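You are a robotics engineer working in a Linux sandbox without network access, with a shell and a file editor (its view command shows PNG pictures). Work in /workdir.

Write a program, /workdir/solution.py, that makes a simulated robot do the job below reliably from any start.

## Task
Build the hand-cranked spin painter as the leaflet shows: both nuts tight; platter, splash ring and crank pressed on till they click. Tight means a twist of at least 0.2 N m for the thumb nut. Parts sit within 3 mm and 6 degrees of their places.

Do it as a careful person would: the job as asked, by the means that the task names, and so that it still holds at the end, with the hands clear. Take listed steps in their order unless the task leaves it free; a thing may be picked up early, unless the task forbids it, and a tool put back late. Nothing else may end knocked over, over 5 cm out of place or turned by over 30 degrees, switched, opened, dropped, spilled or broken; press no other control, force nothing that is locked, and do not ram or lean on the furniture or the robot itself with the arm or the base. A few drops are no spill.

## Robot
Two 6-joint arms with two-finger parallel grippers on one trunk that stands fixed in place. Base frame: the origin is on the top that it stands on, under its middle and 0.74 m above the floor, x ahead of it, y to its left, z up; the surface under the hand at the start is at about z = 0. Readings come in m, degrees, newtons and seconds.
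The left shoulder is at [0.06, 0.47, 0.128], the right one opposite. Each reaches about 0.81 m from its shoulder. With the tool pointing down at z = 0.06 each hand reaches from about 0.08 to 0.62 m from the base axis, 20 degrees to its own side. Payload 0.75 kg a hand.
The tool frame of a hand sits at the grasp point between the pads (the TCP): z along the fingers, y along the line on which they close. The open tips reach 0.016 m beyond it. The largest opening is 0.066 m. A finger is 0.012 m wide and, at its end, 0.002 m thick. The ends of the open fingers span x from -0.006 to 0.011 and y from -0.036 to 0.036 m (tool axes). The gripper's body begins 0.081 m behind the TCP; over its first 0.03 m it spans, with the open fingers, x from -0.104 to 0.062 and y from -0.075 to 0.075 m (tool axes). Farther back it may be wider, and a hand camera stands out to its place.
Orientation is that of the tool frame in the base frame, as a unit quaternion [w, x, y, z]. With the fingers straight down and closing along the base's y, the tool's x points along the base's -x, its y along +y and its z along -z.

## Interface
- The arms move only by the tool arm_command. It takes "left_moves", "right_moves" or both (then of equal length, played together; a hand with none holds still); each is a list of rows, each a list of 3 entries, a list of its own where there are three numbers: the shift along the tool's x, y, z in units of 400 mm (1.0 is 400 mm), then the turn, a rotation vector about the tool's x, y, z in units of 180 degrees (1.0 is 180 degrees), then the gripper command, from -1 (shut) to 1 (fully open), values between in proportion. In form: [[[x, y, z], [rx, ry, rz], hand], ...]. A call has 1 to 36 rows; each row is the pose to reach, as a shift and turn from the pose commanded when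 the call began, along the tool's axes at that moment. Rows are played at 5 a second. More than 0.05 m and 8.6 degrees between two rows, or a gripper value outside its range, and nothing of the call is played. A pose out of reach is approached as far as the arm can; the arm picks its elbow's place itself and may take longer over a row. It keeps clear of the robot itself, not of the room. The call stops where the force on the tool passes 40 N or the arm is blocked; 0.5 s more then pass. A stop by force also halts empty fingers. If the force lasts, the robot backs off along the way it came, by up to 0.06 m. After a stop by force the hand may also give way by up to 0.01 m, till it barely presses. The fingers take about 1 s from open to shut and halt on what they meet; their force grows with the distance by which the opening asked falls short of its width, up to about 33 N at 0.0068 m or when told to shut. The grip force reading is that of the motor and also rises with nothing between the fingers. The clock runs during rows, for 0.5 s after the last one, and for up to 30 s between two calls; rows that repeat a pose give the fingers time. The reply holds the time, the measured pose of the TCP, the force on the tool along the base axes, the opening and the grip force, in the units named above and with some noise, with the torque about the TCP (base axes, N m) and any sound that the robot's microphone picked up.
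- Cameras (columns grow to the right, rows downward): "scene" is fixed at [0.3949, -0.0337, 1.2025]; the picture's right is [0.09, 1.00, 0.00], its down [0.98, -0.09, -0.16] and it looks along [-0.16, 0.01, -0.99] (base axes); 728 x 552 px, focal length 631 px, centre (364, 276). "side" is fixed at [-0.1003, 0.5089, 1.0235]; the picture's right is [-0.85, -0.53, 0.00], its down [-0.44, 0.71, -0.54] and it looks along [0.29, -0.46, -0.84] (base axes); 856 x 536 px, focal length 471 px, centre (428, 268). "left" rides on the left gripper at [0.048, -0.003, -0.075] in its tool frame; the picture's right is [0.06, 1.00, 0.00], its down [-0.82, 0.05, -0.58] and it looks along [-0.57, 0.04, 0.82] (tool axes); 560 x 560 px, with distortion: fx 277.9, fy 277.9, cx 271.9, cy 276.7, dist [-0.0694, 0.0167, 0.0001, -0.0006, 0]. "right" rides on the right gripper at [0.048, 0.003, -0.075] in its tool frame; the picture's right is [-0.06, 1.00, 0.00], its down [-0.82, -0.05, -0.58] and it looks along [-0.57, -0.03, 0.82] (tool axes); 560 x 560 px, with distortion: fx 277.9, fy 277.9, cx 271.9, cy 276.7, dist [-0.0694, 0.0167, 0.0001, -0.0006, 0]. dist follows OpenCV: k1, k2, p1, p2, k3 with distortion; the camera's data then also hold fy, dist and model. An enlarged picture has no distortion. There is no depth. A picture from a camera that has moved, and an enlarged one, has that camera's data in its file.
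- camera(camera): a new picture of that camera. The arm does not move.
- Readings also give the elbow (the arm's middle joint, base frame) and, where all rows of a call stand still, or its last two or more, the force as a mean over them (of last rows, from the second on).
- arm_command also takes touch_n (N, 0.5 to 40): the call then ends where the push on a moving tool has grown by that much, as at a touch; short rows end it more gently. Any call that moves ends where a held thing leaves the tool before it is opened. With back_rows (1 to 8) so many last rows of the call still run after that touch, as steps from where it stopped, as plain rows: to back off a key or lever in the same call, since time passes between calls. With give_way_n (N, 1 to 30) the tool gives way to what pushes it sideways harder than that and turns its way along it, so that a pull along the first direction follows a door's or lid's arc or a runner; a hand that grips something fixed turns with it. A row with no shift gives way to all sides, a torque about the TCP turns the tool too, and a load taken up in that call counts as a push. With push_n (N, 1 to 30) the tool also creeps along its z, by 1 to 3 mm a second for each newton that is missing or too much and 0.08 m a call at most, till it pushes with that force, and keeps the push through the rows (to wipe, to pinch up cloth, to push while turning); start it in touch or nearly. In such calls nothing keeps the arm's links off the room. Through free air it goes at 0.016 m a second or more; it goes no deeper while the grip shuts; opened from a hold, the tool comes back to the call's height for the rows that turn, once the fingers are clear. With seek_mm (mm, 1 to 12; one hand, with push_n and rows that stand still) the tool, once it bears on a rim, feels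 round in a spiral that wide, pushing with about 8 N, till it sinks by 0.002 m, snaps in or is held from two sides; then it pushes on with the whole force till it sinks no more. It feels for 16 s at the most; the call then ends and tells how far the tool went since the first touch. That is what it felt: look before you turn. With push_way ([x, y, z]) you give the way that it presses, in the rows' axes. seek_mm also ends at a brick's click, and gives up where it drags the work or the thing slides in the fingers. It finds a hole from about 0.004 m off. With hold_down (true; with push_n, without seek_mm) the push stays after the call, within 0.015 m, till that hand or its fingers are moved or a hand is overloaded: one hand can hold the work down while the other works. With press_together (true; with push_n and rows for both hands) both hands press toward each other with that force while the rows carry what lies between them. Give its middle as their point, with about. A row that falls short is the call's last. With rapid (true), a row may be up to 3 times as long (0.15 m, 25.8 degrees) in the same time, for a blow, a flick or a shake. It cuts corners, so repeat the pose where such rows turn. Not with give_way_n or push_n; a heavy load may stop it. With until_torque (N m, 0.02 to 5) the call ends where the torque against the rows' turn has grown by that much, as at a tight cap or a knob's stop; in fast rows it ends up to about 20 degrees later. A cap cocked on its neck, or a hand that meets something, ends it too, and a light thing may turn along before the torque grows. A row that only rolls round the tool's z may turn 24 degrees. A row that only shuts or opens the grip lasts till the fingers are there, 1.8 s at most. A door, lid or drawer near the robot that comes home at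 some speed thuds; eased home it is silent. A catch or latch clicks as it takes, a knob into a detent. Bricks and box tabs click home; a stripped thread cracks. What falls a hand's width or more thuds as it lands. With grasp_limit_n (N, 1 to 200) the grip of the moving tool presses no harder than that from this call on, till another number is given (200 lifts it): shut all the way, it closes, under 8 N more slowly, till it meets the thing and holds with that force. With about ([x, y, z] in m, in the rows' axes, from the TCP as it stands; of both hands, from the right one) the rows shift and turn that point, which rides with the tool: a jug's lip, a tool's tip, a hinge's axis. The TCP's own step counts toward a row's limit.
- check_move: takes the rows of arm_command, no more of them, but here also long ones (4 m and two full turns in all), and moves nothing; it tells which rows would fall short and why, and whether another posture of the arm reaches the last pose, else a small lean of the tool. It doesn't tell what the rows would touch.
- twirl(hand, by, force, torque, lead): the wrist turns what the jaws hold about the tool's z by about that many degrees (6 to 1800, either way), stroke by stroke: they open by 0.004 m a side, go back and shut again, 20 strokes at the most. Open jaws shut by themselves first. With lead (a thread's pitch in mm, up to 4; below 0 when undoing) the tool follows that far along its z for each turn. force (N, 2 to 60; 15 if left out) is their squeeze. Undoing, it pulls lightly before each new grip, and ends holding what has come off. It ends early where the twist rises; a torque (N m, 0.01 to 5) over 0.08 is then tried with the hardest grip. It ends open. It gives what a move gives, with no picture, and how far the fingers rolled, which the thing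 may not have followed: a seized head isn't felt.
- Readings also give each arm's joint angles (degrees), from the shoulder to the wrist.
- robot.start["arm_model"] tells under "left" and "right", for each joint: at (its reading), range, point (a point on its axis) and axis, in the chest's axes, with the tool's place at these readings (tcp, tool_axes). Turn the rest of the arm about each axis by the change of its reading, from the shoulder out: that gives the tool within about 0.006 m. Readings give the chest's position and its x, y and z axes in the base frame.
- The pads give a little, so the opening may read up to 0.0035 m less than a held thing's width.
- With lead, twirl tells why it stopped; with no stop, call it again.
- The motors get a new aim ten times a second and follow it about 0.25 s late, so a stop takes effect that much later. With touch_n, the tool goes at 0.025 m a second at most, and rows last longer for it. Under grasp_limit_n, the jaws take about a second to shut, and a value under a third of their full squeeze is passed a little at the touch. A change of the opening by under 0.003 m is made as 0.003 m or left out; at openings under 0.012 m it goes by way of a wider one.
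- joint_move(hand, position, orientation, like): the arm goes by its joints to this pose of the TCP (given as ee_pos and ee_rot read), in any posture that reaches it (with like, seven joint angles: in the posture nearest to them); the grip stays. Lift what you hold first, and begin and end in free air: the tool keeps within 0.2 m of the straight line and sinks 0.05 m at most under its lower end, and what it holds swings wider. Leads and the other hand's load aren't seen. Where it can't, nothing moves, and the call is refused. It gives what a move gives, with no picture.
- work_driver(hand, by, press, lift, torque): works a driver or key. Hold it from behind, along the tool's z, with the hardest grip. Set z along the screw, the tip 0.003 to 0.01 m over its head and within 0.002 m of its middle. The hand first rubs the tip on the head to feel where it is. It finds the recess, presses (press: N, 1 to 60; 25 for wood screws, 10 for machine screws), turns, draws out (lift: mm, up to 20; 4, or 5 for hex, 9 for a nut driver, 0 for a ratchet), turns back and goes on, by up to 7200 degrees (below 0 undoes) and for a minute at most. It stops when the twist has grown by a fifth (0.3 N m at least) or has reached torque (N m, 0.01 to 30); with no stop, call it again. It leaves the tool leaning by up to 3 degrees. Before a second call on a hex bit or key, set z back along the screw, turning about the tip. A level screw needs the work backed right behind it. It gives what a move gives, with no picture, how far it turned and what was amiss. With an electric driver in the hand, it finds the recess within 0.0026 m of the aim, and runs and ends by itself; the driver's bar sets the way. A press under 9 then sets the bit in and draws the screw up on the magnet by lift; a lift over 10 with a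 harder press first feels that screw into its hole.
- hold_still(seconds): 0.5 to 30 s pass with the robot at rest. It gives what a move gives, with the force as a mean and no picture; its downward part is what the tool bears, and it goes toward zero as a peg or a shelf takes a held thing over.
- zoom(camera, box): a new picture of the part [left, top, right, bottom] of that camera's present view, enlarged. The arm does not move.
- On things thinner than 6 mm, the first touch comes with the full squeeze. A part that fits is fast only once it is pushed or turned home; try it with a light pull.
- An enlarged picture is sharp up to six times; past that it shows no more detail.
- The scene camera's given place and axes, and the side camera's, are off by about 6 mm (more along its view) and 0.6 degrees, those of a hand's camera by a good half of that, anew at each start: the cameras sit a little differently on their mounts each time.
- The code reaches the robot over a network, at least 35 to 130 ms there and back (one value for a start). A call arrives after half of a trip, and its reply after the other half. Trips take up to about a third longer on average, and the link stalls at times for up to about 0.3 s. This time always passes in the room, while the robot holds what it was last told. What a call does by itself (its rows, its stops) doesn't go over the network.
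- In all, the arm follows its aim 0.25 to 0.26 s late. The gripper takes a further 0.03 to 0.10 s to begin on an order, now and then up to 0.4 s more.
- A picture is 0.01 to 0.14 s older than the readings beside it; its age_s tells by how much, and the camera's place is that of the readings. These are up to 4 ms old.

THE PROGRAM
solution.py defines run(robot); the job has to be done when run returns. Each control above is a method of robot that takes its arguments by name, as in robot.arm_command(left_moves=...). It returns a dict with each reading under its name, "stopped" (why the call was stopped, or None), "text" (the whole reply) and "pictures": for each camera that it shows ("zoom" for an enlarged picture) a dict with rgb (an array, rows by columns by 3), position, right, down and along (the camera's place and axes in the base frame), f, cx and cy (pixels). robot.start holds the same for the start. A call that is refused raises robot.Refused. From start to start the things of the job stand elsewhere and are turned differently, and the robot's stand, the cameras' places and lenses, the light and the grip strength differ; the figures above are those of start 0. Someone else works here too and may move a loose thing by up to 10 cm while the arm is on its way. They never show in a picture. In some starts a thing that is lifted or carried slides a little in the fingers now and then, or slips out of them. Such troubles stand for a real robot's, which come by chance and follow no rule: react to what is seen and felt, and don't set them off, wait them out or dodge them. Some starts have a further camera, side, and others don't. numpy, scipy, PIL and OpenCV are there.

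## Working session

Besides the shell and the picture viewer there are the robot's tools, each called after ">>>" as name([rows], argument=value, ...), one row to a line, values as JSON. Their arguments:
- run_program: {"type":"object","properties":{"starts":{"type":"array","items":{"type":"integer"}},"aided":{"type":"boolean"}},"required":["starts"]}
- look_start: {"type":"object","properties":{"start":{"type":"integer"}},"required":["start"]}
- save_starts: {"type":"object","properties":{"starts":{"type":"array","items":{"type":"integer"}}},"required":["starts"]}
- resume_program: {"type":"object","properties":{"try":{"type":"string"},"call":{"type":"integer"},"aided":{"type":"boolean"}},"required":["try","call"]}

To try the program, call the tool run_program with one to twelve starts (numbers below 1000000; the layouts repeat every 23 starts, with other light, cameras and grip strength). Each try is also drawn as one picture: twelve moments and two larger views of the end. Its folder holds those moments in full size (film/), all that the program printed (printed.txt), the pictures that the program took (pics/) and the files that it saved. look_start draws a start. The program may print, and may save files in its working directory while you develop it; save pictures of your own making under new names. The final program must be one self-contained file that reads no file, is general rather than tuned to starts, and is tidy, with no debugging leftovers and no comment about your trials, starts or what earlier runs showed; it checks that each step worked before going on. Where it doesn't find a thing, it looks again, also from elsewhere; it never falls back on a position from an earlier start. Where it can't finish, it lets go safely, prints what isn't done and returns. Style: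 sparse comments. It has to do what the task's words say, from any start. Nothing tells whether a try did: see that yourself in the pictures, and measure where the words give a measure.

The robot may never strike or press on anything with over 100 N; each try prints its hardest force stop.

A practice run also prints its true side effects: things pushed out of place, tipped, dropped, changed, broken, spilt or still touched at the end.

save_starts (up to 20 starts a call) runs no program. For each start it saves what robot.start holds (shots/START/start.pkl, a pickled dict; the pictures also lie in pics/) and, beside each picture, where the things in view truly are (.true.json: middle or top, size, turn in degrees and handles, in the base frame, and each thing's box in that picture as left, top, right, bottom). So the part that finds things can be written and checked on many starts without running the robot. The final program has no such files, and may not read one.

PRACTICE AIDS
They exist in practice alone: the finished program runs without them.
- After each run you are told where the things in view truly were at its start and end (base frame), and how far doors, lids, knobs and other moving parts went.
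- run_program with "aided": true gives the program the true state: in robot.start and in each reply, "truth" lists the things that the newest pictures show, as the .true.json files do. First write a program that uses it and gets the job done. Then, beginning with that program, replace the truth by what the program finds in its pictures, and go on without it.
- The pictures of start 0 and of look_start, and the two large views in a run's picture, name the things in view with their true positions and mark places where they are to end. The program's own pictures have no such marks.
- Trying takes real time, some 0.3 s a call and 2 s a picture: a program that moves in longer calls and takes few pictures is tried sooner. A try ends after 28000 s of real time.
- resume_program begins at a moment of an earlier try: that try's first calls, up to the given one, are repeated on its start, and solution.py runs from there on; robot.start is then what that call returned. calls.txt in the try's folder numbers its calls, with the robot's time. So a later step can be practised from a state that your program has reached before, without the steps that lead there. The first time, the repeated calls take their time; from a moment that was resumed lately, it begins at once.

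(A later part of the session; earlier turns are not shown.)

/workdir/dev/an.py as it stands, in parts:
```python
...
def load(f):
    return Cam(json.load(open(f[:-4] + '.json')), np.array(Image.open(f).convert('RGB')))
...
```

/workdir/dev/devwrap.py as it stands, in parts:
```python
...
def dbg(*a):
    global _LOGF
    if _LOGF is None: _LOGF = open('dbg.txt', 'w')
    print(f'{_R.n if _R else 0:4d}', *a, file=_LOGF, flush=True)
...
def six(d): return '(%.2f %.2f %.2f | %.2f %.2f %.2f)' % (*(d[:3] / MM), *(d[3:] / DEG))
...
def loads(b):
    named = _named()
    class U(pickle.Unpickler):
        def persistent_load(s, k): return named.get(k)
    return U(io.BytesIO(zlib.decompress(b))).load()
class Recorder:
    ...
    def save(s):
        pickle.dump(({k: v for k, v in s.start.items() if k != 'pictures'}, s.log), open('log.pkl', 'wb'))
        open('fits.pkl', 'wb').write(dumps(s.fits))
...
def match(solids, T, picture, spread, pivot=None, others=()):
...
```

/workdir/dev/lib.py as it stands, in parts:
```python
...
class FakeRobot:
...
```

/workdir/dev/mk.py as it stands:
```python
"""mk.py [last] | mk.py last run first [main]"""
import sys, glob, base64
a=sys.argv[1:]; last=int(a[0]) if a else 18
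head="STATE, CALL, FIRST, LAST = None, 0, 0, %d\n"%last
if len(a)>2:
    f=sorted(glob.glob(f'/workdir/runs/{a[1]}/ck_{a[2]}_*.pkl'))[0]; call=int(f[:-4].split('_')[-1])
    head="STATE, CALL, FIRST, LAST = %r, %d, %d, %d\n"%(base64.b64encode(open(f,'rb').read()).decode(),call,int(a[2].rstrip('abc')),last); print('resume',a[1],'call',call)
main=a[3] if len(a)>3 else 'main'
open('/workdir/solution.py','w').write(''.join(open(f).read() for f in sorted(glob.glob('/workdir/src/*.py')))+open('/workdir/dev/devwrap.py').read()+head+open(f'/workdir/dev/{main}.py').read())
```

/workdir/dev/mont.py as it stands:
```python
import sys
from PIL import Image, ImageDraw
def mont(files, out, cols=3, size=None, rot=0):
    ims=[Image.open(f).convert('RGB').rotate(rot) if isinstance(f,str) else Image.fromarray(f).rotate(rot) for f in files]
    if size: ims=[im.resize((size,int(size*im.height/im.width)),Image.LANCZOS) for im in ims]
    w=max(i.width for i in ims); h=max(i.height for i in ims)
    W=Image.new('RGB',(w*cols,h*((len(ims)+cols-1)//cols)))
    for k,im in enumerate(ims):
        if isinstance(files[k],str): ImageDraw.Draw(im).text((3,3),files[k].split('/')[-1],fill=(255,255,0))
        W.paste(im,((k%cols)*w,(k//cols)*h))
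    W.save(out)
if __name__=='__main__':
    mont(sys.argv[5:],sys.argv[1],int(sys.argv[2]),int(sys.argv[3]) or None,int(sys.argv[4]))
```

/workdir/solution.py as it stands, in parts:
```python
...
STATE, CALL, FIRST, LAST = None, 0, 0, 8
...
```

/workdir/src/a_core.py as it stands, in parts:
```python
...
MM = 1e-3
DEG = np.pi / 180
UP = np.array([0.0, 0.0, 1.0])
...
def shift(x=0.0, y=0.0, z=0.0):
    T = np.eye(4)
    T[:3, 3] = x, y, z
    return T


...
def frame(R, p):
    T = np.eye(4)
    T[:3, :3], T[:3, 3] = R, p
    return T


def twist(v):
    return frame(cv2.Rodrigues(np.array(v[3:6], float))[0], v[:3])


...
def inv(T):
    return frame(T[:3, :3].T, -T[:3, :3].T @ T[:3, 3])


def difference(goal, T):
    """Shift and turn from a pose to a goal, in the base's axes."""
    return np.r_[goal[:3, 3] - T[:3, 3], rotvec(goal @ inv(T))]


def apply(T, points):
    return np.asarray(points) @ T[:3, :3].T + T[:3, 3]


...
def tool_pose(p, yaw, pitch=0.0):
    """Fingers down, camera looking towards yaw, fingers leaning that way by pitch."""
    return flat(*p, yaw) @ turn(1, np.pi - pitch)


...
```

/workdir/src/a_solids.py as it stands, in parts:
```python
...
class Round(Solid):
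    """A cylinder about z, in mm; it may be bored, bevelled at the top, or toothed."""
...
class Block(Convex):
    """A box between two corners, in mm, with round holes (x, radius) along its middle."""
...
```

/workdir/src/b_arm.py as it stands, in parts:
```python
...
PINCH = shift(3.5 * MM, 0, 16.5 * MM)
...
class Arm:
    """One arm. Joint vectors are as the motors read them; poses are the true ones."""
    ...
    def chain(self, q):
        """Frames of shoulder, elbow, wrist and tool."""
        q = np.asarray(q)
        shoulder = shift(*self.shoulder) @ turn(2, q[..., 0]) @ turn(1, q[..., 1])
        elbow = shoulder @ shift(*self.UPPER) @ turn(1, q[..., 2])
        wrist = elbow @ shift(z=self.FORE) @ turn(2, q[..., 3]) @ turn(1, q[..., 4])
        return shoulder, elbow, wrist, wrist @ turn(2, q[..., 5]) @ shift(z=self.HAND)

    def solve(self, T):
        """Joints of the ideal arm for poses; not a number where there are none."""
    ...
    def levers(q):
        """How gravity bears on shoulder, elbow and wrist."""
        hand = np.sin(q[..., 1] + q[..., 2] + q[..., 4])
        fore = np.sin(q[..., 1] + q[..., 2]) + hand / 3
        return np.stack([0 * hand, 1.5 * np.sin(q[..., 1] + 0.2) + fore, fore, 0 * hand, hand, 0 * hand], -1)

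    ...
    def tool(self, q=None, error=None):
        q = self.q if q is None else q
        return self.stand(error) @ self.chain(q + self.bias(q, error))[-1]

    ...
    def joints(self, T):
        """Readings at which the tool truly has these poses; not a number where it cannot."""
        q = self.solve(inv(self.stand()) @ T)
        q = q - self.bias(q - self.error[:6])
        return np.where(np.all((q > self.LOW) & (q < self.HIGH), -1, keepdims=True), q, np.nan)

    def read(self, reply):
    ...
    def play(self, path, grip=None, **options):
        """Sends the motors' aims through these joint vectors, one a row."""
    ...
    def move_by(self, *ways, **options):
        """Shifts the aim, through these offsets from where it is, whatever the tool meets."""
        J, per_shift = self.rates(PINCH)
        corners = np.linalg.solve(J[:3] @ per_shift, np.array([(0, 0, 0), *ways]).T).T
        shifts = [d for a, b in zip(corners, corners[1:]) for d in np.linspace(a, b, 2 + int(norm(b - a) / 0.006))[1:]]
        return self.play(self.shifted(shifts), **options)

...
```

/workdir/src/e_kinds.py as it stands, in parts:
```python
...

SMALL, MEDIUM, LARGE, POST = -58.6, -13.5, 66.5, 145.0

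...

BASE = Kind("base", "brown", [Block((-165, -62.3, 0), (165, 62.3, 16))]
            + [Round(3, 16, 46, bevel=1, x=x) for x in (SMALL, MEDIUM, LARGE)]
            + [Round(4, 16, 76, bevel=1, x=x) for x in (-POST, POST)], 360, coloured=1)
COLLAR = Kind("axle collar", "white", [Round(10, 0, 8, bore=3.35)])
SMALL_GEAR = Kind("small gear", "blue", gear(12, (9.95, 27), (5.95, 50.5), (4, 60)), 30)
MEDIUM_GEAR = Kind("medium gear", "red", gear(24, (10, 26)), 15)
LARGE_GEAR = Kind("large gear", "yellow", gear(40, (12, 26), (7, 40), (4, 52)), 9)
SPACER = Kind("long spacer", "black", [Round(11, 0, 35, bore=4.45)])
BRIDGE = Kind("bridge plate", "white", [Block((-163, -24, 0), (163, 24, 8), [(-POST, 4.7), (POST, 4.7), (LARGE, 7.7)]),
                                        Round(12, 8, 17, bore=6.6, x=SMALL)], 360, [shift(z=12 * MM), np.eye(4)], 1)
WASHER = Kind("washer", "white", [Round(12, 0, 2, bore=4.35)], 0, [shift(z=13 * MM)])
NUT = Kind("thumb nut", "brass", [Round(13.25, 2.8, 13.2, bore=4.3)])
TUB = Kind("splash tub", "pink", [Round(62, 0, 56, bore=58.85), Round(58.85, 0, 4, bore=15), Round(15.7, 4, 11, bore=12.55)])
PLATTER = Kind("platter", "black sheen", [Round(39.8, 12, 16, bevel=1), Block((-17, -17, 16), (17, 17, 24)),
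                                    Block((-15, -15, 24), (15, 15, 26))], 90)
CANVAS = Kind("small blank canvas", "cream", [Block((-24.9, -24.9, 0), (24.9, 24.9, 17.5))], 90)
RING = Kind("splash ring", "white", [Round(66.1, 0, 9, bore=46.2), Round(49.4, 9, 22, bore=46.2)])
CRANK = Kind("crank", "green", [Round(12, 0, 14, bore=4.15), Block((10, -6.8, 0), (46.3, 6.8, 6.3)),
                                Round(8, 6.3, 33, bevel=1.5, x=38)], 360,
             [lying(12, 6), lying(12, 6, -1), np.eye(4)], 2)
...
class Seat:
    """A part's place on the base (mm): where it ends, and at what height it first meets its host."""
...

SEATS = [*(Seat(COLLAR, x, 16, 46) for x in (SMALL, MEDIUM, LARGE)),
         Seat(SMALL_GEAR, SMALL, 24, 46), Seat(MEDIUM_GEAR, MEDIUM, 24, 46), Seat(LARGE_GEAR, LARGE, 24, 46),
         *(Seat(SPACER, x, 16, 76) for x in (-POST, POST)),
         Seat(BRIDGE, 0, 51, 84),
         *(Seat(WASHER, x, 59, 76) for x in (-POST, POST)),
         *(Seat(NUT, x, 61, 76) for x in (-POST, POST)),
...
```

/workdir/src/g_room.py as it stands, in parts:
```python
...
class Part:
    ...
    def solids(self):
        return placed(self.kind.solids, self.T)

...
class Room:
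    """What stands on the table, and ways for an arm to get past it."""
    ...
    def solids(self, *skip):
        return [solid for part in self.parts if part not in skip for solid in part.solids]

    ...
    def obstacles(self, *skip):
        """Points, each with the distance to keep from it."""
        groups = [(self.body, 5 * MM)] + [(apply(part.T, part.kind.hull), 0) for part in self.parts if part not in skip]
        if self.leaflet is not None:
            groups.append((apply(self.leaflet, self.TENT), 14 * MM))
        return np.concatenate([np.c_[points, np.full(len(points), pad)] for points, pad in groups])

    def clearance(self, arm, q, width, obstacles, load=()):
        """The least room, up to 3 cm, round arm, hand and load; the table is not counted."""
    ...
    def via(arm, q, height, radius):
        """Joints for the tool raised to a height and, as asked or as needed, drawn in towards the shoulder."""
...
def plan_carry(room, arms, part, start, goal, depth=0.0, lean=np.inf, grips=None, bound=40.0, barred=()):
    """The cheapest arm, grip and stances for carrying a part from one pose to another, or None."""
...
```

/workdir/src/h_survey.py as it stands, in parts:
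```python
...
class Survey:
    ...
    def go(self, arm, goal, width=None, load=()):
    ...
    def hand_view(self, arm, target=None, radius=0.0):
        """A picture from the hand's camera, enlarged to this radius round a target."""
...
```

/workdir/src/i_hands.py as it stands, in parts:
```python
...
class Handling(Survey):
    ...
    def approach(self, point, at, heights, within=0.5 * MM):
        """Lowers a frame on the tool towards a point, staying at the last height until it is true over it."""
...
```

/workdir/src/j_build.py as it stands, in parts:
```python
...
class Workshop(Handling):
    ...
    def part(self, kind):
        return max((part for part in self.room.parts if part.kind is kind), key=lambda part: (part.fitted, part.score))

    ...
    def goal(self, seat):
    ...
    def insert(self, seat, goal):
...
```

```bash
cd /workdir && python - <<'E'
s=open('src/e_kinds.py').read()
s=s.replace('''[Block((-165, -62.3, 0), (165, 62.3, 16))]
            + [Round(3, 16, 46, bevel=1, x=x) for x in (SMALL, MEDIUM, LARGE)]
            + [Round(4, 16, 76, bevel=1, x=x) for x in (-POST, POST)]''','''[Block((-165, -62.3, 0), (165, 62.3, 16.5))]
            + [Round(3, 18, 47, bevel=1, x=x) for x in (SMALL, MEDIUM, LARGE)]
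            + [Round(4, 18, 76, bevel=1, x=x) for x in (-POST, POST)]''')
s=s.replace("SMALL, MEDIUM, LARGE, POST = -58.6, -13.5, 66.5, 145.0","SMALL, MEDIUM, LARGE, POST = -58.8, -13.5, 66.8, 145.0")
a=s.index("SEATS = ["); b=s.index("KIT = ")
s=s[:a]+'''SEATS = [*(Seat(COLLAR, x, 18, 47) for x in (SMALL, MEDIUM, LARGE)),
         Seat(SMALL_GEAR, SMALL, 26, 47), Seat(MEDIUM_GEAR, MEDIUM, 26, 47), Seat(LARGE_GEAR, LARGE, 26, 47),
         *(Seat(SPACER, x, 18, 76) for x in (-POST, POST)),
         Seat(BRIDGE, 0, 53, 86),
         *(Seat(WASHER, x, 61, 76) for x in (-POST, POST)),
         *(Seat(NUT, x, 63, 76) for x in (-POST, POST)),
         Seat(TUB, SMALL, 61, 70, BRIDGE), Seat(PLATTER, SMALL, 76.5, 86, SMALL_GEAR),
         Seat(CANVAS, SMALL, 92.5, 102.5, PLATTER), Seat(RING, SMALL, 111, 117, TUB),
         Seat(CRANK, LARGE, 66, 78, LARGE_GEAR)]
'''+s[b:]
open('src/e_kinds.py','w').write(s)
E
cat > dev/x1.py <<'E'

def run(robot):
    robot = Recorder(robot)
    ws = loads(base64.b64decode(STATE)); robot.n = CALL
    base = ws.part(BASE); pin = BASE.solids[2]
    top = apply(base.T, np.array([MEDIUM, 0, 47]) * MM)
    def meas(tag):
        p = ws.hand_view(arm, top, 0.02)
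        T, sc = match([pin], base.T, p, [3 * MM, 3 * MM, 0, 0, 0, 0])
        w = ws.hand_view(arm)
        U, s2 = match(BASE.solids, base.T, w, [3 * MM, 3 * MM, 0, 0, 0, DEG], shift(*top))
        dbg('M', tag, (T[:3, 3] - base.T[:3, 3])[:2] / MM, 'whole', (apply(U @ inv(base.T), top) - top)[:2] / MM, arm.q / DEG)
    try:
        for side, yaws in (('right', (80, 170, -10)), ('left', (-80, -160, 10))):
            arm = ws.arms[side]
            for i, yaw in enumerate(yaws):
                ws.go(arm, arm.joints(tool_pose(top + 0.035 * UP, yaw * DEG) @ inv(PINCH)), 0.04); meas(f'{side} {yaw} arrive')
                if i == 0:
                    for d in ((15, 0, 0), (-15, 0, 0), (0, 15, 0), (0, -15, 0), (0, 0, 20), (0, 0, -15)):
                        arm.move_by(np.array(d) * MM, np.zeros(3)); meas(f'from {d}')
                arm.move_by(-0.022 * UP); meas('low')
                arm.move_by(0.06 * UP); meas('high')
    except Exception:
        dbg(traceback.format_exc())
    robot.save()
E
python dev/mk.py 1 018_start1 0 x1
```

```text
resume 018_start1 call 69
```

>>> resume_program(try="018_start1", call=69)

```text
start 1: the program ran to its end; ended at 114 s after 3 calls; force stops 0; side effects: none; picture: runs/019_start1/film.png
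truly, at the start (base frame, m): spinner base middle [0.304, 0.041, 0.038], turned -91.0 degrees; axle collar middle [0.163, -0.239, 0.004], turned 23.0 degrees; axle collar middle [0.256, -0.245, 0.004], turned -104.0 degrees; axle collar middle [0.105, -0.321, 0.004], turned 96.0 degrees; large gear middle [0.373, -0.226, 0.026], turned -90.0 degrees; medium gear middle [0.446, -0.415, 0.013], turned 97.0 degrees; small gear middle [0.221, -0.163, 0.03], turned 21.0 degrees; bridge plate middle [0.411, 0.012, 0.02], turned -89.0 degrees; long spacer middle [0.126, -0.062, 0.018], turned 134.0 degrees; washer middle [0.492, 0.01, 0.014], turned -86.0 degrees; long spacer middle [0.28, -0.475, 0.018], turned 134.0 degrees; washer middle [0.496, -0.041, 0.014], turned -86.0 degrees; splash tub middle [0.272, 0.311, 0.028], turned -90.0 degrees; small blank canvas middle [0.142, 0.104, 0.009], turned 60.0 degrees; thumb nut middle [0.48, 0.084, 0.007], turned -100.0 degrees; thumb nut middle [0.162, 0.036, 0.007], turned -52.0 degrees
truly, at the end (base frame, m): spinner base middle [0.304, 0.041, 0.038], turned -91.0 degrees; axle collar middle [0.163, -0.239, 0.004], turned 23.0 degrees; axle collar middle [0.256, -0.245, 0.004], turned -104.0 degrees; axle collar middle [0.105, -0.321, 0.004], turned 96.0 degrees; large gear middle [0.373, -0.226, 0.026], turned -90.0 degrees; medium gear middle [0.446, -0.415, 0.013], turned 97.0 degrees; small gear middle [0.221, -0.163, 0.03], turned 21.0 degrees; bridge plate middle [0.411, 0.012, 0.02], turned -89.0 degrees; long spacer middle [0.126, -0.062, 0.018], turned 134.0 degrees; washer middle [0.492, 0.01, 0.014], turned -86.0 degrees; long spacer middle [0.28, -0.475, 0.018], turned 134.0 degrees; washer middle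 [0.496, -0.041, 0.014], turned -86.0 degrees; splash tub middle [0.272, 0.311, 0.028], turned -90.0 degrees; small blank canvas middle [0.142, 0.104, 0.009], turned 60.0 degrees; thumb nut middle [0.48, 0.084, 0.007], turned -100.0 degrees; thumb nut middle [0.162, 0.036, 0.007], turned -52.0 degrees
```

```bash
cd /workdir && ls runs | tail -1 && grep -v ' fit ' runs/019*/dbg.txt | cut -c1-200
```

```text
019_start1
  72 M right 80 arrive [-0.41  0.67] whole [-0.5   0.63] [ 64.9   59.19  17.61   0.9  103.32 -10.9 ]
  72 Traceback (most recent call last):
  File "solution.py", line 1549, in run
    arm.move_by(np.array(d) * MM, np.zeros(3)); meas(f'from {d}')
    ~~~~~~~~~~~^^^^^^^^^^^^^^^^^^^^^^^^^^^^^^^
  File "solution.py", line 492, in move_by
    return self.play(self.shifted(shifts), **options)
           ~~~~~~~~~^^^^^^^^^^^^^^^^^^^^^^^^^^^^^^^^^
  File "solution.py", line 423, in play
    raise Failed("a pose is out of reach")
<run_path>.Failed: a pose is out of reach
```

```bash
cd /workdir && python - <<'E'
s=open('dev/x1.py').read()
s=s.replace("            arm = ws.arms[side]\n","            arm = ws.arms[side]; pin = BASE.solids[3 if side == 'right' else 1]; top = apply(base.T @ pin.at, np.array([0, 0, 47]) * MM)\n")
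open('dev/x1.py','w').write(s)
E
python dev/mk.py 1 018_start1 0 x1
```

```text
resume 018_start1 call 69
```

>>> resume_program(try="018_start1", call=69)

```text
start 1: the program ran to its end; ended at 195 s after 91 calls; force stops 0; side effects: none; picture: runs/020_start1/film.png
truly, at the start (base frame, m): spinner base middle [0.304, 0.041, 0.038], turned -91.0 degrees; axle collar middle [0.163, -0.239, 0.004], turned 23.0 degrees; axle collar middle [0.256, -0.245, 0.004], turned -104.0 degrees; axle collar middle [0.105, -0.321, 0.004], turned 96.0 degrees; large gear middle [0.373, -0.226, 0.026], turned -90.0 degrees; medium gear middle [0.446, -0.415, 0.013], turned 97.0 degrees; small gear middle [0.221, -0.163, 0.03], turned 21.0 degrees; bridge plate middle [0.411, 0.012, 0.02], turned -89.0 degrees; long spacer middle [0.126, -0.062, 0.018], turned 134.0 degrees; washer middle [0.492, 0.01, 0.014], turned -86.0 degrees; long spacer middle [0.28, -0.475, 0.018], turned 134.0 degrees; washer middle [0.496, -0.041, 0.014], turned -86.0 degrees; splash tub middle [0.272, 0.311, 0.028], turned -90.0 degrees; small blank canvas middle [0.142, 0.104, 0.009], turned 60.0 degrees; thumb nut middle [0.48, 0.084, 0.007], turned -100.0 degrees; thumb nut middle [0.162, 0.036, 0.007], turned -52.0 degrees
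truly, at the end (base frame, m): spinner base middle [0.304, 0.041, 0.038], turned -91.0 degrees; axle collar middle [0.163, -0.239, 0.004], turned 23.0 degrees; axle collar middle [0.256, -0.245, 0.004], turned -104.0 degrees; axle collar middle [0.105, -0.321, 0.004], turned 96.0 degrees; large gear middle [0.373, -0.226, 0.026], turned -90.0 degrees; medium gear middle [0.446, -0.415, 0.013], turned 97.0 degrees; small gear middle [0.221, -0.163, 0.03], turned 21.0 degrees; bridge plate middle [0.411, 0.012, 0.02], turned -89.0 degrees; long spacer middle [0.126, -0.062, 0.018], turned 134.0 degrees; washer middle [0.492, 0.01, 0.014], turned -86.0 degrees; long spacer middle [0.28, -0.475, 0.018], turned 134.0 degrees; washer middle [0.496, -0.041, 0.014], turned -86.0 degrees; splash tub middle [0.272, 0.311, 0.028], turned -90.0 degrees; small blank canvas middle [0.142, 0.104, 0.009], turned 60.0 degrees; thumb nut middle [0.48, 0.084, 0.007], turned -100.0 degrees; thumb nut middle [0.162, 0.036, 0.007], turned -52.0 degrees
```

```bash
cd /workdir && ls runs | tail -1 && grep -v ' fit ' runs/020*/dbg.txt | cut -c1-200
```

```text
020_start1
  72 M right 80 arrive [-0.67  0.09] whole [-0.72  0.33] [ 61.1   32.71  66.59   0.9   80.78 -14.6 ]
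  75 M from (15, 0, 0) [-0.58  0.22] whole [-0.72  0.32] [ 60.9   34.28  66.62   0.9   80.73 -15.  ]
  78 M from (-15, 0, 0) [-0.69  0.1 ] whole [-0.76  0.27] [ 61.42  32.9   67.51   0.91  80.4  -14.4 ]
  81 M from (0, 15, 0) [-0.72  0.09] whole [-0.77  0.3 ] [ 61.47  34.3   66.64   0.89  80.65 -14.4 ]
  84 M from (0, -15, 0) [-0.58 -0.  ] whole [-0.7   0.17] [ 60.83  32.76  67.48   0.91  80.5  -15.  ]
  87 M from (0, 0, 20) [-0.45  0.07] whole [-0.57  0.32] [ 60.84  32.78  66.49   0.98  80.8  -14.9 ]
  90 M from (0, 0, -15) [-0.7   0.28] whole [-0.8   0.51] [ 60.88  33.33  67.49   0.99  80.47 -14.9 ]
  93 M low [-0.55 -0.08] whole [-0.56  0.03] [ 60.85  33.69  69.27   0.98  77.08 -14.9 ]
  96 M high [-0.88  0.08] whole [-0.9  0.3] [ 60.92  33.56  61.59   1.01  87.16 -15.  ]
  99 M right 170 arrive [-0.84  0.13] whole [-0.91  0.25] [  61.1    32.19   68.56    1.1    79.77 -104.  ]
 102 M low [-0.69 -0.01] whole [-0.84  0.11] [  61.12   32.11   71.4     1.01   76.09 -104.2 ]
 105 M high [-0.91  0.23] whole [-0.96  0.31] [  61.18   31.39   63.46    1.09   86.17 -104.3 ]
 108 M right -10 arrive [-0.64  0.11] whole [-0.59  0.11] [60.39 32.31 67.71  1.29 80.1  74.5 ]
 111 M low [-0.66 -0.02] whole [-0.62  0.11] [60.32 33.19 70.23  1.31 76.63 74.7 ]
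 114 M high [-0.7   0.36] whole [-0.55  0.49] [60.33 32.9  62.69  1.37 86.69 74.9 ]
 118 M left -80 arrive [-0.75  0.16] whole [-0.7   0.07] [-55.94  19.44  88.2   -2.82  70.68  21.2 ]
 121 M from (15, 0, 0) [-0.45  0.25] whole [-0.36  0.09] [-55.69  20.91  88.01  -2.89  70.8   21.7 ]
 124 M from (-15, 0, 0) [-0.56  0.36] whole [-0.4   0.26] [-56.19  19.59  89.18  -2.9   70.49  21.1 ]
 127 M from (0, 15, 0) [-0.55  0.15] whole [-0.48  0.11] [-55.7   19.46  89.22  -2.9   70.49  21.7 ]
 130 M from (0, -15, 0) [-0.65  0.2 ] whole [-0.56  0.05] [-56.17  21.    87.99  -2.89  70.79  21.2 ]
 133 M from (0, 0, 20) [-0.57  0.31] whole [-0.52  0.26] [-56.18  19.97  87.99  -2.89  70.91  21.2 ]
 136 M from (0, 0, -15) [-0.57  0.27] whole [-0.44  0.32] [-56.15  20.24  89.21  -2.92  70.49  21.3 ]
 139 M low [-0.39  0.34] whole [-0.27  0.23] [-56.14  20.96  90.11  -2.91  67.33  21.4 ]
 142 M high [-0.42  0.24] whole [-0.33  0.24] [-56.11  19.11  84.42  -2.91  77.01  21.3 ]
 145 M left -160 arrive [-0.67  0.35] whole [-0.73 -0.02] [-56.04  19.07  89.16  -3.02  70.49 100.3 ]
 148 M low [-0.75  0.4 ] whole [-0.89 -0.06] [-56.03  19.3   91.29  -3.11  67.09 101.  ]
 151 M high [-0.67  0.4 ] whole [-0.73  0.01] [-56.04  17.57  85.2   -3.02  76.92 100.8 ]
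 154 M left 10 arrive [-0.41  0.55] whole [-0.36  0.27] [-55.27  19.34  88.48  -3.09  70.57 -68.  ]
 157 M low [-0.43  0.35] whole [-0.34  0.11] [-55.28  20.6   90.8   -3.39  67.2  -68.1 ]
 160 M high [-0.27  0.44] whole [-0.22  0.29] [-55.17  18.81  84.81  -3.39  77.11 -68.4 ]
```

```bash
cd /workdir && cat > dev/lg.py <<'E'
import sys,pickle,numpy as np
np.set_printoptions(precision=2, suppress=True, linewidth=220)
run,a,b=sys.argv[1],int(sys.argv[2]),int(sys.argv[3]); off=int(sys.argv[4]) if len(sys.argv)>4 else 0
st,log=pickle.load(open(f'/workdir/runs/{run}/log.pkl','rb'))
for i,(n,kw,r) in enumerate(log):
    k=i+1+off
    if a<=k<=b and n not in('zoom','camera','check_move'):
        side=kw.get('hand') or ('left' if 'left_moves' in kw else 'right'); mv=kw.get(side+'_moves')
        print(k,n[:5],side[0],len(mv) if mv else '', np.array(mv[-1][0])*400 if mv else '', 'pos',np.array(r[side+'_ee_pos'])*1e3,'q',np.delete(r[side+'_joint angles'],2),'F',r[side+'_force'],'w %.1f'%(r[side+'_grip_width']*1e3), r['stopped'] or '')
E
python dev/lg.py 018_start1 105 117; python dev/lg.py 018_start1 86 92
```

```text
105 arm_c r 19 [-317.23  -29.51  -56.81] pos [300.3  49.4  90.2] q [ 64.8  51.2  34.9   1.1  93.4 -95.4] F [1.0, 6.4, 1.2] w 18.7 
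107 arm_c r 1 [0.41 2.18 9.8 ] pos [299.1  45.5  69.9] q [ 64.7  50.8  39.5   1.2  90.2 -95.5] F [4.2, 12.5, -0.3] w 18.7 
108 arm_c r 1 [-0.94 -1.62 10.42] pos [300.3  47.9  68. ] q [ 64.7  50.7  40.1   1.2  88.9 -95.5] F [1.8, 5.5, 0.9] w 18.7 
109 arm_c r 1 [1.33 0.29 4.5 ] pos [300.   47.3  62.5] q [ 64.7  50.7  41.1   1.2  88.  -95.5] F [3.7, 7.8, 0.9] w 18.7 
110 arm_c r 1 [-0.19 -2.21 -1.06] pos [300.5  48.5  68.3] q [ 64.7  50.7  40.    1.2  88.8 -95.5] F [-5.7, -9.9, -1.9] w 18.7 
111 arm_c r 1 [-1.36  1.66  2.28] pos [301.3  49.   66.2] q [ 64.7  50.8  40.3   1.2  88.2 -95.5] F [1.2, 4.4, 0.8] w 18.7 
112 arm_c r 1 [-0.34  0.87 -1.23] pos [300.5  48.   62.2] q [ 64.7  50.8  41.1   1.2  87.8 -95.5] F [4.0, 8.7, 1.5] w 18.7 
113 arm_c r 1 [-1.65  0.53 -2.58] pos [300.5  48.   62.2] q [ 64.7  50.8  41.1   1.2  87.8 -95.5] F [5.3, 9.7, 0.2] w 18.7 
114 arm_c r 2 [0.23 0.42 8.99] pos [300.7  48.4  60.5] q [ 64.7  50.1  42.7   1.2  86.2 -95.5] F [4.8, 10.0, 0.8] w 18.7 
115 arm_c r 6 [ 0.82  1.45 31.23] pos [300.6  47.3  33.5] q [ 64.6  50.1  47.8   1.2  80.7 -95.5] F [2.6, 4.6, 2.2] w 18.7 
116 arm_c r 2 [0. 0. 0.] pos [300.   46.1  33.2] q [ 64.6  50.2  47.8   1.2  81.  -95.5] F [-1.5, -2.9, -0.7] w 32.0 
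117 arm_c r 9 [ -1.43  -2.41 -51.91] pos [299.1  45.2  73.2] q [ 64.7  50.2  40.1   1.   89.9 -95.3] F [-1.6, -4.7, -1.7] w 32.0 
86 arm_c r 1 [-4.34  0.7  -1.74] pos [304.9  95.5  65.3] q [65.2 45.3 53.   4.7 63.1 -6.2] F [-4.8, -9.3, 0.2] w 18.4 
87 arm_c r 1 [-0.72 -0.03 -0.83] pos [304.8  95.3  65.4] q [65.2 45.3 52.9  4.7 63.3 -6.2] F [-3.1, -8.4, -1.6] w 18.4 
88 arm_c r 1 [-0.95 -0.05 -0.63] pos [305.4  96.1  66.5] q [65.2 45.5 52.3  4.7 63.6 -6.2] F [-4.6, -9.6, -0.3] w 18.4 
89 arm_c r 2 [ 3.21 -0.52  8.39] pos [306.8  98.8  64.5] q [65.2 45.6 52.6  4.7 62.3 -6.2] F [1.0, 1.4, 4.1] w 18.4 
90 arm_c r 6 [11.67 -1.89 30.53] pos [308.3 103.2  38.4] q [65.2 47.  55.4  5.2 56.8 -6.7] F [0.5, 4.6, 6.7] w 18.0 
91 arm_c r 2 [0. 0. 0.] pos [305.8 100.7  34.2] q [65.3 47.2 55.8  5.  57.2 -6.8] F [-2.6, -4.2, 4.0] w 32.0 
92 arm_c r 9 [-18.53   3.03 -48.49] pos [303.2  95.   58. ] q [65.4 47.  50.8  4.6 65.5 -6.2] F [-0.5, 0.6, -2.2] w 32.0 
```

```bash
cd /workdir && cat > dev/tq.py <<'E'
import sys; sys.path.insert(0,'/workdir/dev')
from lib import *
def track(run):
    rb=FakeRobot('/workdir/runs/'+run); arms={s:Arm(rb,s) for s in('left','right')}; cmd={s:a.chain(a.q)[-1] for s,a in arms.items()}; out=[]
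    for i,(n,kw,r) in enumerate(rb.log):
        if n in('zoom','camera','check_move'): continue
        side=kw.get('hand') or ('left' if 'left_moves' in kw else 'right'); a=arms[side]; a.read(r)
        if n=='joint_move':
            w,x,y,z=kw['orientation']; cmd[side]=frame(Rotation.from_quat([x,y,z,w]).as_matrix(),kw['position'])
        elif n=='arm_command':
            m=kw[side+'_moves'][-1]; cmd[side]=cmd[side]@twist(np.r_[np.array(m[0])*.4,np.array(m[1])*np.pi])
        F=a.chain(a.q+a.PROBES)[-1]; J=np.array([difference(T,F[0]) for T in F[1:]]).T/1e-5
        tau=J.T@np.r_[r[side+'_force'],r[side+'_ft_torque']]
        out.append((i+1,side,a.q.copy(),a.solve(cmd[side])-a.q,tau,a.levers(a.q)))
    return out
if __name__=='__main__':
    out=track(sys.argv[1])
    for k,side,q,e,tau,l in out:
        if int(sys.argv[2])<=k<=int(sys.argv[3]): print(k,side[0],'err',e/DEG,'tau',tau)
    E=np.array([o[3] for o in out]); T=np.array([o[4] for o in out]); L=np.array([o[5] for o in out])
    for j in range(6):
        A=np.c_[E[:,j],L[:,j],np.ones(len(E))]; c=np.linalg.lstsq(A,T[:,j],rcond=None)[0]; print(j+1,c,np.std(A@c-T[:,j]),np.std(T[:,j]))
E
python dev/tq.py 018_start1 105 117
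```

```text
105 r err [-0.22 -1.68  0.63  0.11 -0.58 -0.11] tau [ 0.91 -0.88 -1.43  0.34 -1.2   0.11]
107 r err [-0.17 -2.29 -0.21  0.01 -0.19 -0.11] tau [ 0.74 -0.55 -2.51  0.29 -2.58  0.08]
108 r err [-0.03 -1.53 -0.03  0.01 -0.28 -0.  ] tau [ 0.35 -0.81 -1.39  0.14 -1.1   0.04]
109 r err [-0.16 -1.55 -0.18  0.01 -0.27 -0.15] tau [-0.09 -1.03 -2.03 -0.02 -1.68  0.05]
110 r err [-0.13 -0.72 -0.86  0.01 -0.09 -0.09] tau [0.54 1.67 2.79 0.16 2.18 0.03]
111 r err [ 0.04 -1.44  0.53  0.02 -0.56  0.01] tau [ 0.44 -0.63 -1.06  0.13 -0.79  0.  ]
112 r err [ 0.04 -1.79  0.21  0.01 -0.22  0.04] tau [-0.01 -1.46 -2.43 -0.01 -1.89  0.03]
113 r err [ 0.19 -2.09  0.27  0.    0.01  0.2 ] tau [-0.37 -0.92 -2.45 -0.13 -2.28 -0.04]
114 r err [ 0.19 -1.38  0.33  0.01 -0.07  0.15] tau [-0.06 -1.14 -2.55 -0.03 -2.15 -0.02]
115 r err [ 0.2  -0.69 -0.17  0.    0.12  0.01] tau [-0.26 -1.68 -1.86 -0.09 -0.99  0.02]
116 r err [ 0.2  -0.72 -0.18  0.   -0.23  0.01] tau [ 0.12  0.68  0.97  0.02  0.62 -0.04]
117 r err [ 0.15 -1.39 -1.18  0.18  0.25  0.06] tau [-0.26  1.19  1.45 -0.11  0.94 -0.04]
1 [-42.73   0.     0.09] 0.26957424564968113 0.30785114529241847
2 [-12.29  -0.37   0.19] 0.9139828624114993 0.941105052187851
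3 [-147.84   -2.25    0.83] 0.7857409244934367 1.5751000836093654
4 [1.45 0.   0.02] 0.12699677396848236 0.12706144255460355
5 [112.15  -0.31  -0.09] 0.977975096597459 1.0971281861305866
6 [-5.58  0.   -0.  ] 0.037439835877851546 0.05004907398337729
```

```bash
cd /workdir && python dev/tq.py 018_start1 84 92 | head -9; cat dev/stiff.py | head -30; ls runs/018_start1/film | head -20
```

```text
84 r err [-0.26 -0.77 -0.06  0.11 -0.21 -0.37] tau [ 0.21 -1.1  -1.25  0.1  -0.65  0.04]
85 r err [-0.15 -0.45 -0.3   0.02 -0.18 -0.38] tau [ 0.24 -1.09 -0.61  0.12 -0.05  0.04]
86 r err [-0.07 -0.45 -1.26 -0.08  0.19 -0.05] tau [0.42 0.46 2.28 0.09 1.9  0.02]
87 r err [-0.07 -0.4  -1.51 -0.09  0.27 -0.03] tau [-0.3   1.49  2.58 -0.17  1.73 -0.01]
88 r err [-0.05 -0.43 -1.42 -0.1   0.26 -0.01] tau [ 0.24  0.74  2.45 -0.01  1.93 -0.  ]
89 r err [-0.07 -0.29 -0.53 -0.03  0.11 -0.16] tau [-0.26 -2.52 -1.75 -0.02 -0.47  0.03]
90 r err [-0.11 -0.17  0.21 -0.26  0.63 -0.21] tau [ 0.78 -4.66 -3.62  0.39 -1.36  0.07]
91 r err [-0.27 -0.29 -0.18 -0.08  0.21 -0.11] tau [ 0.46 -2.17 -0.34  0.09  0.51 -0.04]
92 r err [-0.19 -2.17 -1.4  -0.06  0.11  0.17] tau [ 0.5   1.23  0.61  0.12 -0.02 -0.06]
from an import *
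rows = []
for run in ['../runs/004_start0', '../runs/005_start0']:
    L = pickle.load(open(run + '/log.pkl', 'rb')); K = Kin(pickle.load(open(run + '/start.pkl', 'rb')), 'right')
    prev = None
    for k, a, r in L:
        if k != 'go' or a[0] != 'right': continue
        p = np.array(r['right_ee_pos']); R = q2R(r['right_ee_rot']); q0 = np.array(r['right_joint angles'])[K6]
        q = K.ik(p, R, q0); qc = K.ik(a[1], a[2], q)
        x, Q, P, A = K.fk(q, True); J = np.vstack([np.cross(A, x - P).T, A.T])
        tau = J.T @ np.r_[r['right_force'], r['right_ft_torque']]
        rows.append((q, q - qc, tau, x, q - (q if prev is None else prev), P)); prev = q
        if '005' in run and len(rows) < 96 + 18: print(q.round(0), 'mv', rows[-1][4].round(0), 'dq', (q - qc).round(2), 'tau', tau.round(2), 'r %.2f' % np.hypot(*(P[4] - P[1])[:2]), 'fk-read', (q - q0).round(2))
dq = np.array([r[1] for r in rows[:96]]); tau = np.array([r[2] for r in rows[:96]])
for j in range(6):
    c = np.polyfit(dq[:, j], tau[:, j], 1); print(j, 'Nm/deg', c.round(3), 'Nm/rad', c[0] * 57.3, np.corrcoef(dq[:, j], tau[:, j])[0, 1])
print(K.pts, K.ax, K.tcp)
x, Q, P, A = K.fk(np.zeros(6), True); print(x, Q, P, A, sep='\n')
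K = Kin(pickle.load(open(run + '/start.pkl', 'rb')), 'left')
x, Q, P, A = K.fk(np.zeros(6), True); print(x, Q, P, A, sep='\n')
00_0s.png
01_7s.png
02_34s.png
03_44s.png
04_55s.png
05_73s.png
06_85s.png
07_102s.png
08_128s.png
09_144s.png
10_176s.png
11_194s.png
```

```bash
cd /workdir && cat > dev/x2.py <<'E'

def run(robot):
    robot = Recorder(robot)
    ws = loads(base64.b64decode(STATE)); robot.n = CALL
    base = ws.part(BASE); arm = ws.arms['right']
    def st(tag, pic=False):
        s = ''
        if pic:
            U, s2 = match(BASE.solids, base.T, ws.hand_view(arm), [4 * MM, 4 * MM, 0, 0, 0, 1.5 * DEG]); s = six(difference(U, T0)); base.T = U
        dbg('M', tag, apply(inv(T0), (arm.tool() @ PINCH)[:3, 3]) / MM, 'err', (arm.aim - arm.q) / DEG, 'F', arm.force, s)
    T0 = base.T.copy()
    try:
        p = apply(T0, np.array([40, -75, 6]) * MM); into = T0[:3, 1]
        ws.go(arm, arm.joints(tool_pose(p + 0.04 * UP, 0) @ inv(PINCH)), 0.0)
        ws.approach(p, PINCH, [0.02, 0.005, 0.0]); st('start', True)
        for k in range(9):
            arm.move_by(2.5 * MM * into); arm.play([arm.aim] * 2); st(k, k > 1)
        arm.move_by(-15 * MM * into, -15 * MM * into + 0.08 * UP)
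        p = apply(base.T, np.array([100, 0, 18]) * MM)
        ws.go(arm, arm.joints(tool_pose(p + 0.04 * UP, 80 * DEG) @ inv(PINCH)), 0.0)
        ws.approach(p, PINCH, [0.02, 0.01, 0.005]); st('over', True)
        for k in range(8):
            arm.move_by(-6 * MM * UP); arm.play([arm.aim] * 2); st(k, k % 3 == 1)
        arm.move_by(46 * MM * UP); st('back', True)
        ws.approach(p, PINCH, [0.01, 0.005, 0.002]); st('over')
        for f in (10, 20, 30):
            arm.play([arm.aim] * 15, push_n=f); st(f'push {f}', True)
        arm.play([arm.aim] * 3); st('after')
        arm.move_by(20 * MM * UP); st('up20', True)
    except Exception:
        dbg(traceback.format_exc())
    robot.save()
E
python dev/mk.py 1 018_start1 0 x2
```

```text
resume 018_start1 call 69
```

>>> resume_program(try="018_start1", call=69)

```text
start 1: the program ran to its end; ended at 186 s after 76 calls; force stops 1, the hardest at 48 N; side effects: spin base is still touched; picture: runs/021_start1/film.png
truly, at the start (base frame, m): spinner base middle [0.304, 0.041, 0.038], turned -91.0 degrees; axle collar middle [0.163, -0.239, 0.004], turned 23.0 degrees; axle collar middle [0.256, -0.245, 0.004], turned -104.0 degrees; axle collar middle [0.105, -0.321, 0.004], turned 96.0 degrees; large gear middle [0.373, -0.226, 0.026], turned -90.0 degrees; medium gear middle [0.446, -0.415, 0.013], turned 97.0 degrees; small gear middle [0.221, -0.163, 0.03], turned 21.0 degrees; bridge plate middle [0.411, 0.012, 0.02], turned -89.0 degrees; long spacer middle [0.126, -0.062, 0.018], turned 134.0 degrees; washer middle [0.492, 0.01, 0.014], turned -86.0 degrees; long spacer middle [0.28, -0.475, 0.018], turned 134.0 degrees; washer middle [0.496, -0.041, 0.014], turned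 -86.0 degrees; splash tub middle [0.272, 0.311, 0.028], turned -90.0 degrees; small blank canvas middle [0.142, 0.104, 0.009], turned 60.0 degrees; thumb nut middle [0.48, 0.084, 0.007], turned -100.0 degrees; thumb nut middle [0.162, 0.036, 0.007], turned -52.0 degrees
truly, at the end (base frame, m): spinner base middle [0.306, 0.042, 0.038], turned -90.0 degrees; axle collar middle [0.163, -0.239, 0.004], turned 23.0 degrees; axle collar middle [0.256, -0.245, 0.004], turned -104.0 degrees; axle collar middle [0.105, -0.321, 0.004], turned 96.0 degrees; large gear middle [0.373, -0.226, 0.026], turned -90.0 degrees; medium gear middle [0.446, -0.415, 0.013], turned 97.0 degrees; small gear middle [0.221, -0.163, 0.03], turned 21.0 degrees; bridge plate middle [0.411, 0.012, 0.02], turned -89.0 degrees; long spacer middle [0.126, -0.062, 0.018], turned 134.0 degrees; washer middle [0.492, 0.01, 0.014], turned -86.0 degrees; long spacer middle [0.28, -0.475, 0.018], turned 134.0 degrees; washer middle [0.496, -0.041, 0.014], turned -86.0 degrees; splash tub middle [0.272, 0.311, 0.028], turned -90.0 degrees; small blank canvas middle [0.142, 0.104, 0.009], turned 60.0 degrees; thumb nut middle [0.48, 0.084, 0.007], turned -100.0 degrees; thumb nut middle [0.162, 0.036, 0.007], turned -52.0 degrees
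```

```bash
cd /workdir && grep -v ' fit \|approach' runs/021*/dbg.txt | cut -c1-260
```

```text
  78 M start [ 39.5  -74.94   6.37] err [ 0.12 -1.59  0.11  0.06 -0.23  0.31] F [ 1.   5.7 -1.3] (-0.03 0.00 0.00 | 0.00 0.00 -0.23)
  80 M 0 [ 39.7  -74.93   6.36] err [-0.14 -1.41 -0.21  0.06 -0.11  0.04] F [ 1.12  4.15 -0.53] 
  82 M 1 [ 40.09 -74.61   6.57] err [-0.35 -1.19 -0.57  0.05  0.01 -0.12] F [-0.17  0.7  -0.65] 
  85 M 2 [ 40.62 -73.05   6.67] err [-0.39 -1.03 -0.84 -0.04  0.1  -0.08] F [-1.89 -2.58 -0.45] (0.23 2.00 0.00 | 0.00 0.00 -0.32)
  88 M 3 [ 40.62 -71.76   7.85] err [-0.47 -0.83 -0.95 -0.15  0.04 -0.15] F [-3.17 -4.71 -0.5 ] (0.36 0.00 0.00 | 0.00 0.00 -0.27)
  91 M 4 [ 40.45 -71.5    8.14] err [-0.68 -0.74 -1.06 -0.23 -0.01 -0.01] F [-4.35 -5.57 -0.6 ] (0.48 2.00 0.00 | 0.00 0.00 -0.28)
  94 M 5 [ 39.77 -70.83   9.04] err [-0.86 -0.67 -0.99 -0.33 -0.15 -0.07] F [-5.31 -8.02 -0.2 ] (0.65 4.00 0.00 | 0.00 0.00 -0.40)
  97 M 6 [ 38.95 -70.05   9.62] err [-1.03 -0.64 -0.94 -0.43 -0.23 -0.03] F [-5.87 -8.02  1.05] (1.32 4.00 0.00 | 0.00 0.00 -0.10)
 100 M 7 [ 39.   -69.74   9.93] err [-1.25 -0.51 -1.11 -0.45 -0.27 -0.09] F [-6.41 -7.91  0.76] (1.53 6.99 0.00 | 0.00 0.00 -0.10)
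 103 M 8 [ 38.68 -69.27  10.22] err [-1.44 -0.39 -1.26 -0.52 -0.23 -0.15] F [-6.89 -8.28  2.35] (1.82 4.49 0.00 | 0.00 0.00 -0.08)
 111 M over [95.46  1.42 22.84] err [-0.26 -1.13 -0.94  0.01  0.3  -0.16] F [-2.6 -2.3 -0.3] (2.31 0.94 0.00 | 0.00 0.00 -0.36)
 113 M 0 [92.92  3.17 22.89] err [-0.24 -0.7  -0.43  0.02  0.18 -0.09] F [-0.52  0.35  1.13] 
 116 M 1 [91.77  4.09 19.89] err [-0.21 -0.52 -0.13  0.01  0.04 -0.03] F [0.17 1.07 1.86] (4.63 0.98 0.00 | 0.00 0.00 -1.27)
 118 M 2 [92.13  4.55 17.07] err [-0.16 -0.22 -0.    0.04 -0.32  0.04] F [-0.24  0.65  9.58] 
 120 M 3 [92.14  4.54 17.05] err [-0.13  0.42  0.1  -0.03 -0.81  0.  ] F [-1.86 -2.42 16.8 ] 
 123 M 4 [92.16  4.56 17.04] err [-0.14  1.09  0.19 -0.02 -1.29 -0.03] F [-3.53 -5.19 21.28] (4.70 0.95 0.00 | 0.00 0.00 -1.26)
 125 M 5 [92.25  4.68 17.04] err [-0.12  1.68  0.38 -0.04 -1.95 -0.07] F [-5.49 -8.47 28.76] 
 127 M 6 [92.2   4.7  17.04] err [-0.13  2.27  0.6  -0.03 -2.62 -0.1 ] F [ -6.97 -11.38  36.4 ] 
 128    [arm_command] stopped in row 1 (right hand): the force on the tool passed its limit at 48 N (the readings are from after the stop); the commanded pose is now the measured one
 130 M 7 [92.95  7.22 17.37] err [-0.03  0.01 -0.02 -0.01 -0.02  0.  ] F [ 1.47  1.81 -0.14] (2.79 0.67 0.00 | 0.00 0.00 -0.48)
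 132 M back [96.24  5.17 52.28] err [-0.01 -1.02 -0.5  -0.06 -0.06  0.24] F [ 0.6 -1.  -3.4] (0.88 1.14 0.00 | 0.00 0.00 0.22)
 136 M over [95.2   1.92 20.3 ] err [-0.67  0.43  0.44  0.01 -0.24 -0.47] F [0.6 0.6 2.2] 
 138 M push 10 [95.59  1.82 17.16] err [-0.66  0.3  -0.    0.01  0.41 -0.47] F [-0.76 -0.46 11.37] (0.87 0.83 0.00 | 0.00 0.00 0.39)
 140 M push 20 [95.66  1.93 17.18] err [-0.65  0.45 -0.27  0.02  0.75 -0.37] F [-4.02 -5.71 20.38] (1.57 0.95 0.00 | 0.00 0.00 -0.09)
 142 M push 30 [95.67  1.94 17.13] err [-0.6   0.61 -0.56 -0.1   1.13 -0.37] F [ -6.62 -10.16  30.55] (1.15 0.87 0.00 | 0.00 0.00 0.24)
 143 M after [95.69  2.03 17.16] err [-0.59  0.62 -0.58 -0.1   1.15 -0.37] F [ -6.75 -10.8   31.26] 
 145 M up20 [95.55  1.8  17.26] err [-0.59 -1.07 -1.77 -0.11  3.78 -0.26] F [-3.9 -3.1  4.1] (0.96 1.09 0.00 | 0.00 0.00 0.15)
```

```bash
cd /workdir && cat >> dev/lib.py <<'E'
def loadck(run, tag):
    return loads(open(sorted(glob.glob(f'/workdir/runs/{run}/ck_{tag}_*.pkl'))[0],'rb').read())
E
cat > dev/q3.py <<'E'
import sys; sys.path.insert(0,'/workdir/dev')
from lib import *
ws=loadck('018_start1',2); arm=ws.arms['right']; seat=SEATS[2]
part=[p for p in ws.room.parts if p.kind is COLLAR and not p.fitted][0]
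plan=plan_carry(ws.room,ws.arms.values(),part,part.T,ws.goal(seat),seat.depth)
ob=ws.room.obstacles(); print(arm.shoulder)
print(plan.pick.hover/DEG, ws.room.clearance(arm,plan.pick.hover,0.032,ob))
for h in (0.05,0.07,0.1,0.135):
    q=Room.via(arm,plan.pick.hover,h,None); print(h,q/DEG,ws.room.clearance(arm,q,0.066,ob))
# stiffness
rb=FakeRobot('/workdir/runs/018_start1')
st,log=pickle.load(open('runs/021_start1/log.pkl','rb'))
def J(k):
    arm.read(log[k-70][2]); F=arm.chain(arm.q+arm.PROBES)[-1]@PINCH; return np.array([difference(T,F[0]) for T in F[1:]]).T[:3]/1e-5
t=J(125).T@np.array([-6.73,-12.03,26.8]); print(arm.q/DEG,t, t/(np.array([.03,2.49,.6,-.07,-2.3,-.14])*DEG))
t=J(102).T@np.array([-6.89+3.17,-8.28+4.71,2.85]); print(t, t/(np.array([-.97,.44,-.31,-.37,-.27,.01])*DEG))
E
python dev/q3.py
```

```text
[ 0.06 -0.47  0.13]
[ 72.89 -18.33 147.55   0.8   61.21   2.87] 0.013352178370065623
0.05 [ 72.9  -19.05 147.09   0.82  62.4    2.86] 0.012801753532351356
0.07 [ 72.96 -22.06 144.8    0.86  67.69   2.82] -0.0009917793122902197
0.1 [ 73.03 -25.64 140.92   0.91  75.14   2.79] -0.016973559519624315
0.135 [ 73.13 -28.54 135.78   0.95  83.18   2.77] -0.02956243323592256
[ 58.72  31.95  81.35   1.51  65.94 -17.  ] [ -0.18 -11.44  -2.76  -0.02   2.99   0.01] [-346.74 -263.19 -263.29   14.46  -74.53   -5.63]
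[ 1.13 -0.87  0.73  0.45  1.03 -0.01] [ -66.46 -113.44 -135.65  -69.49 -219.36  -77.14]
```

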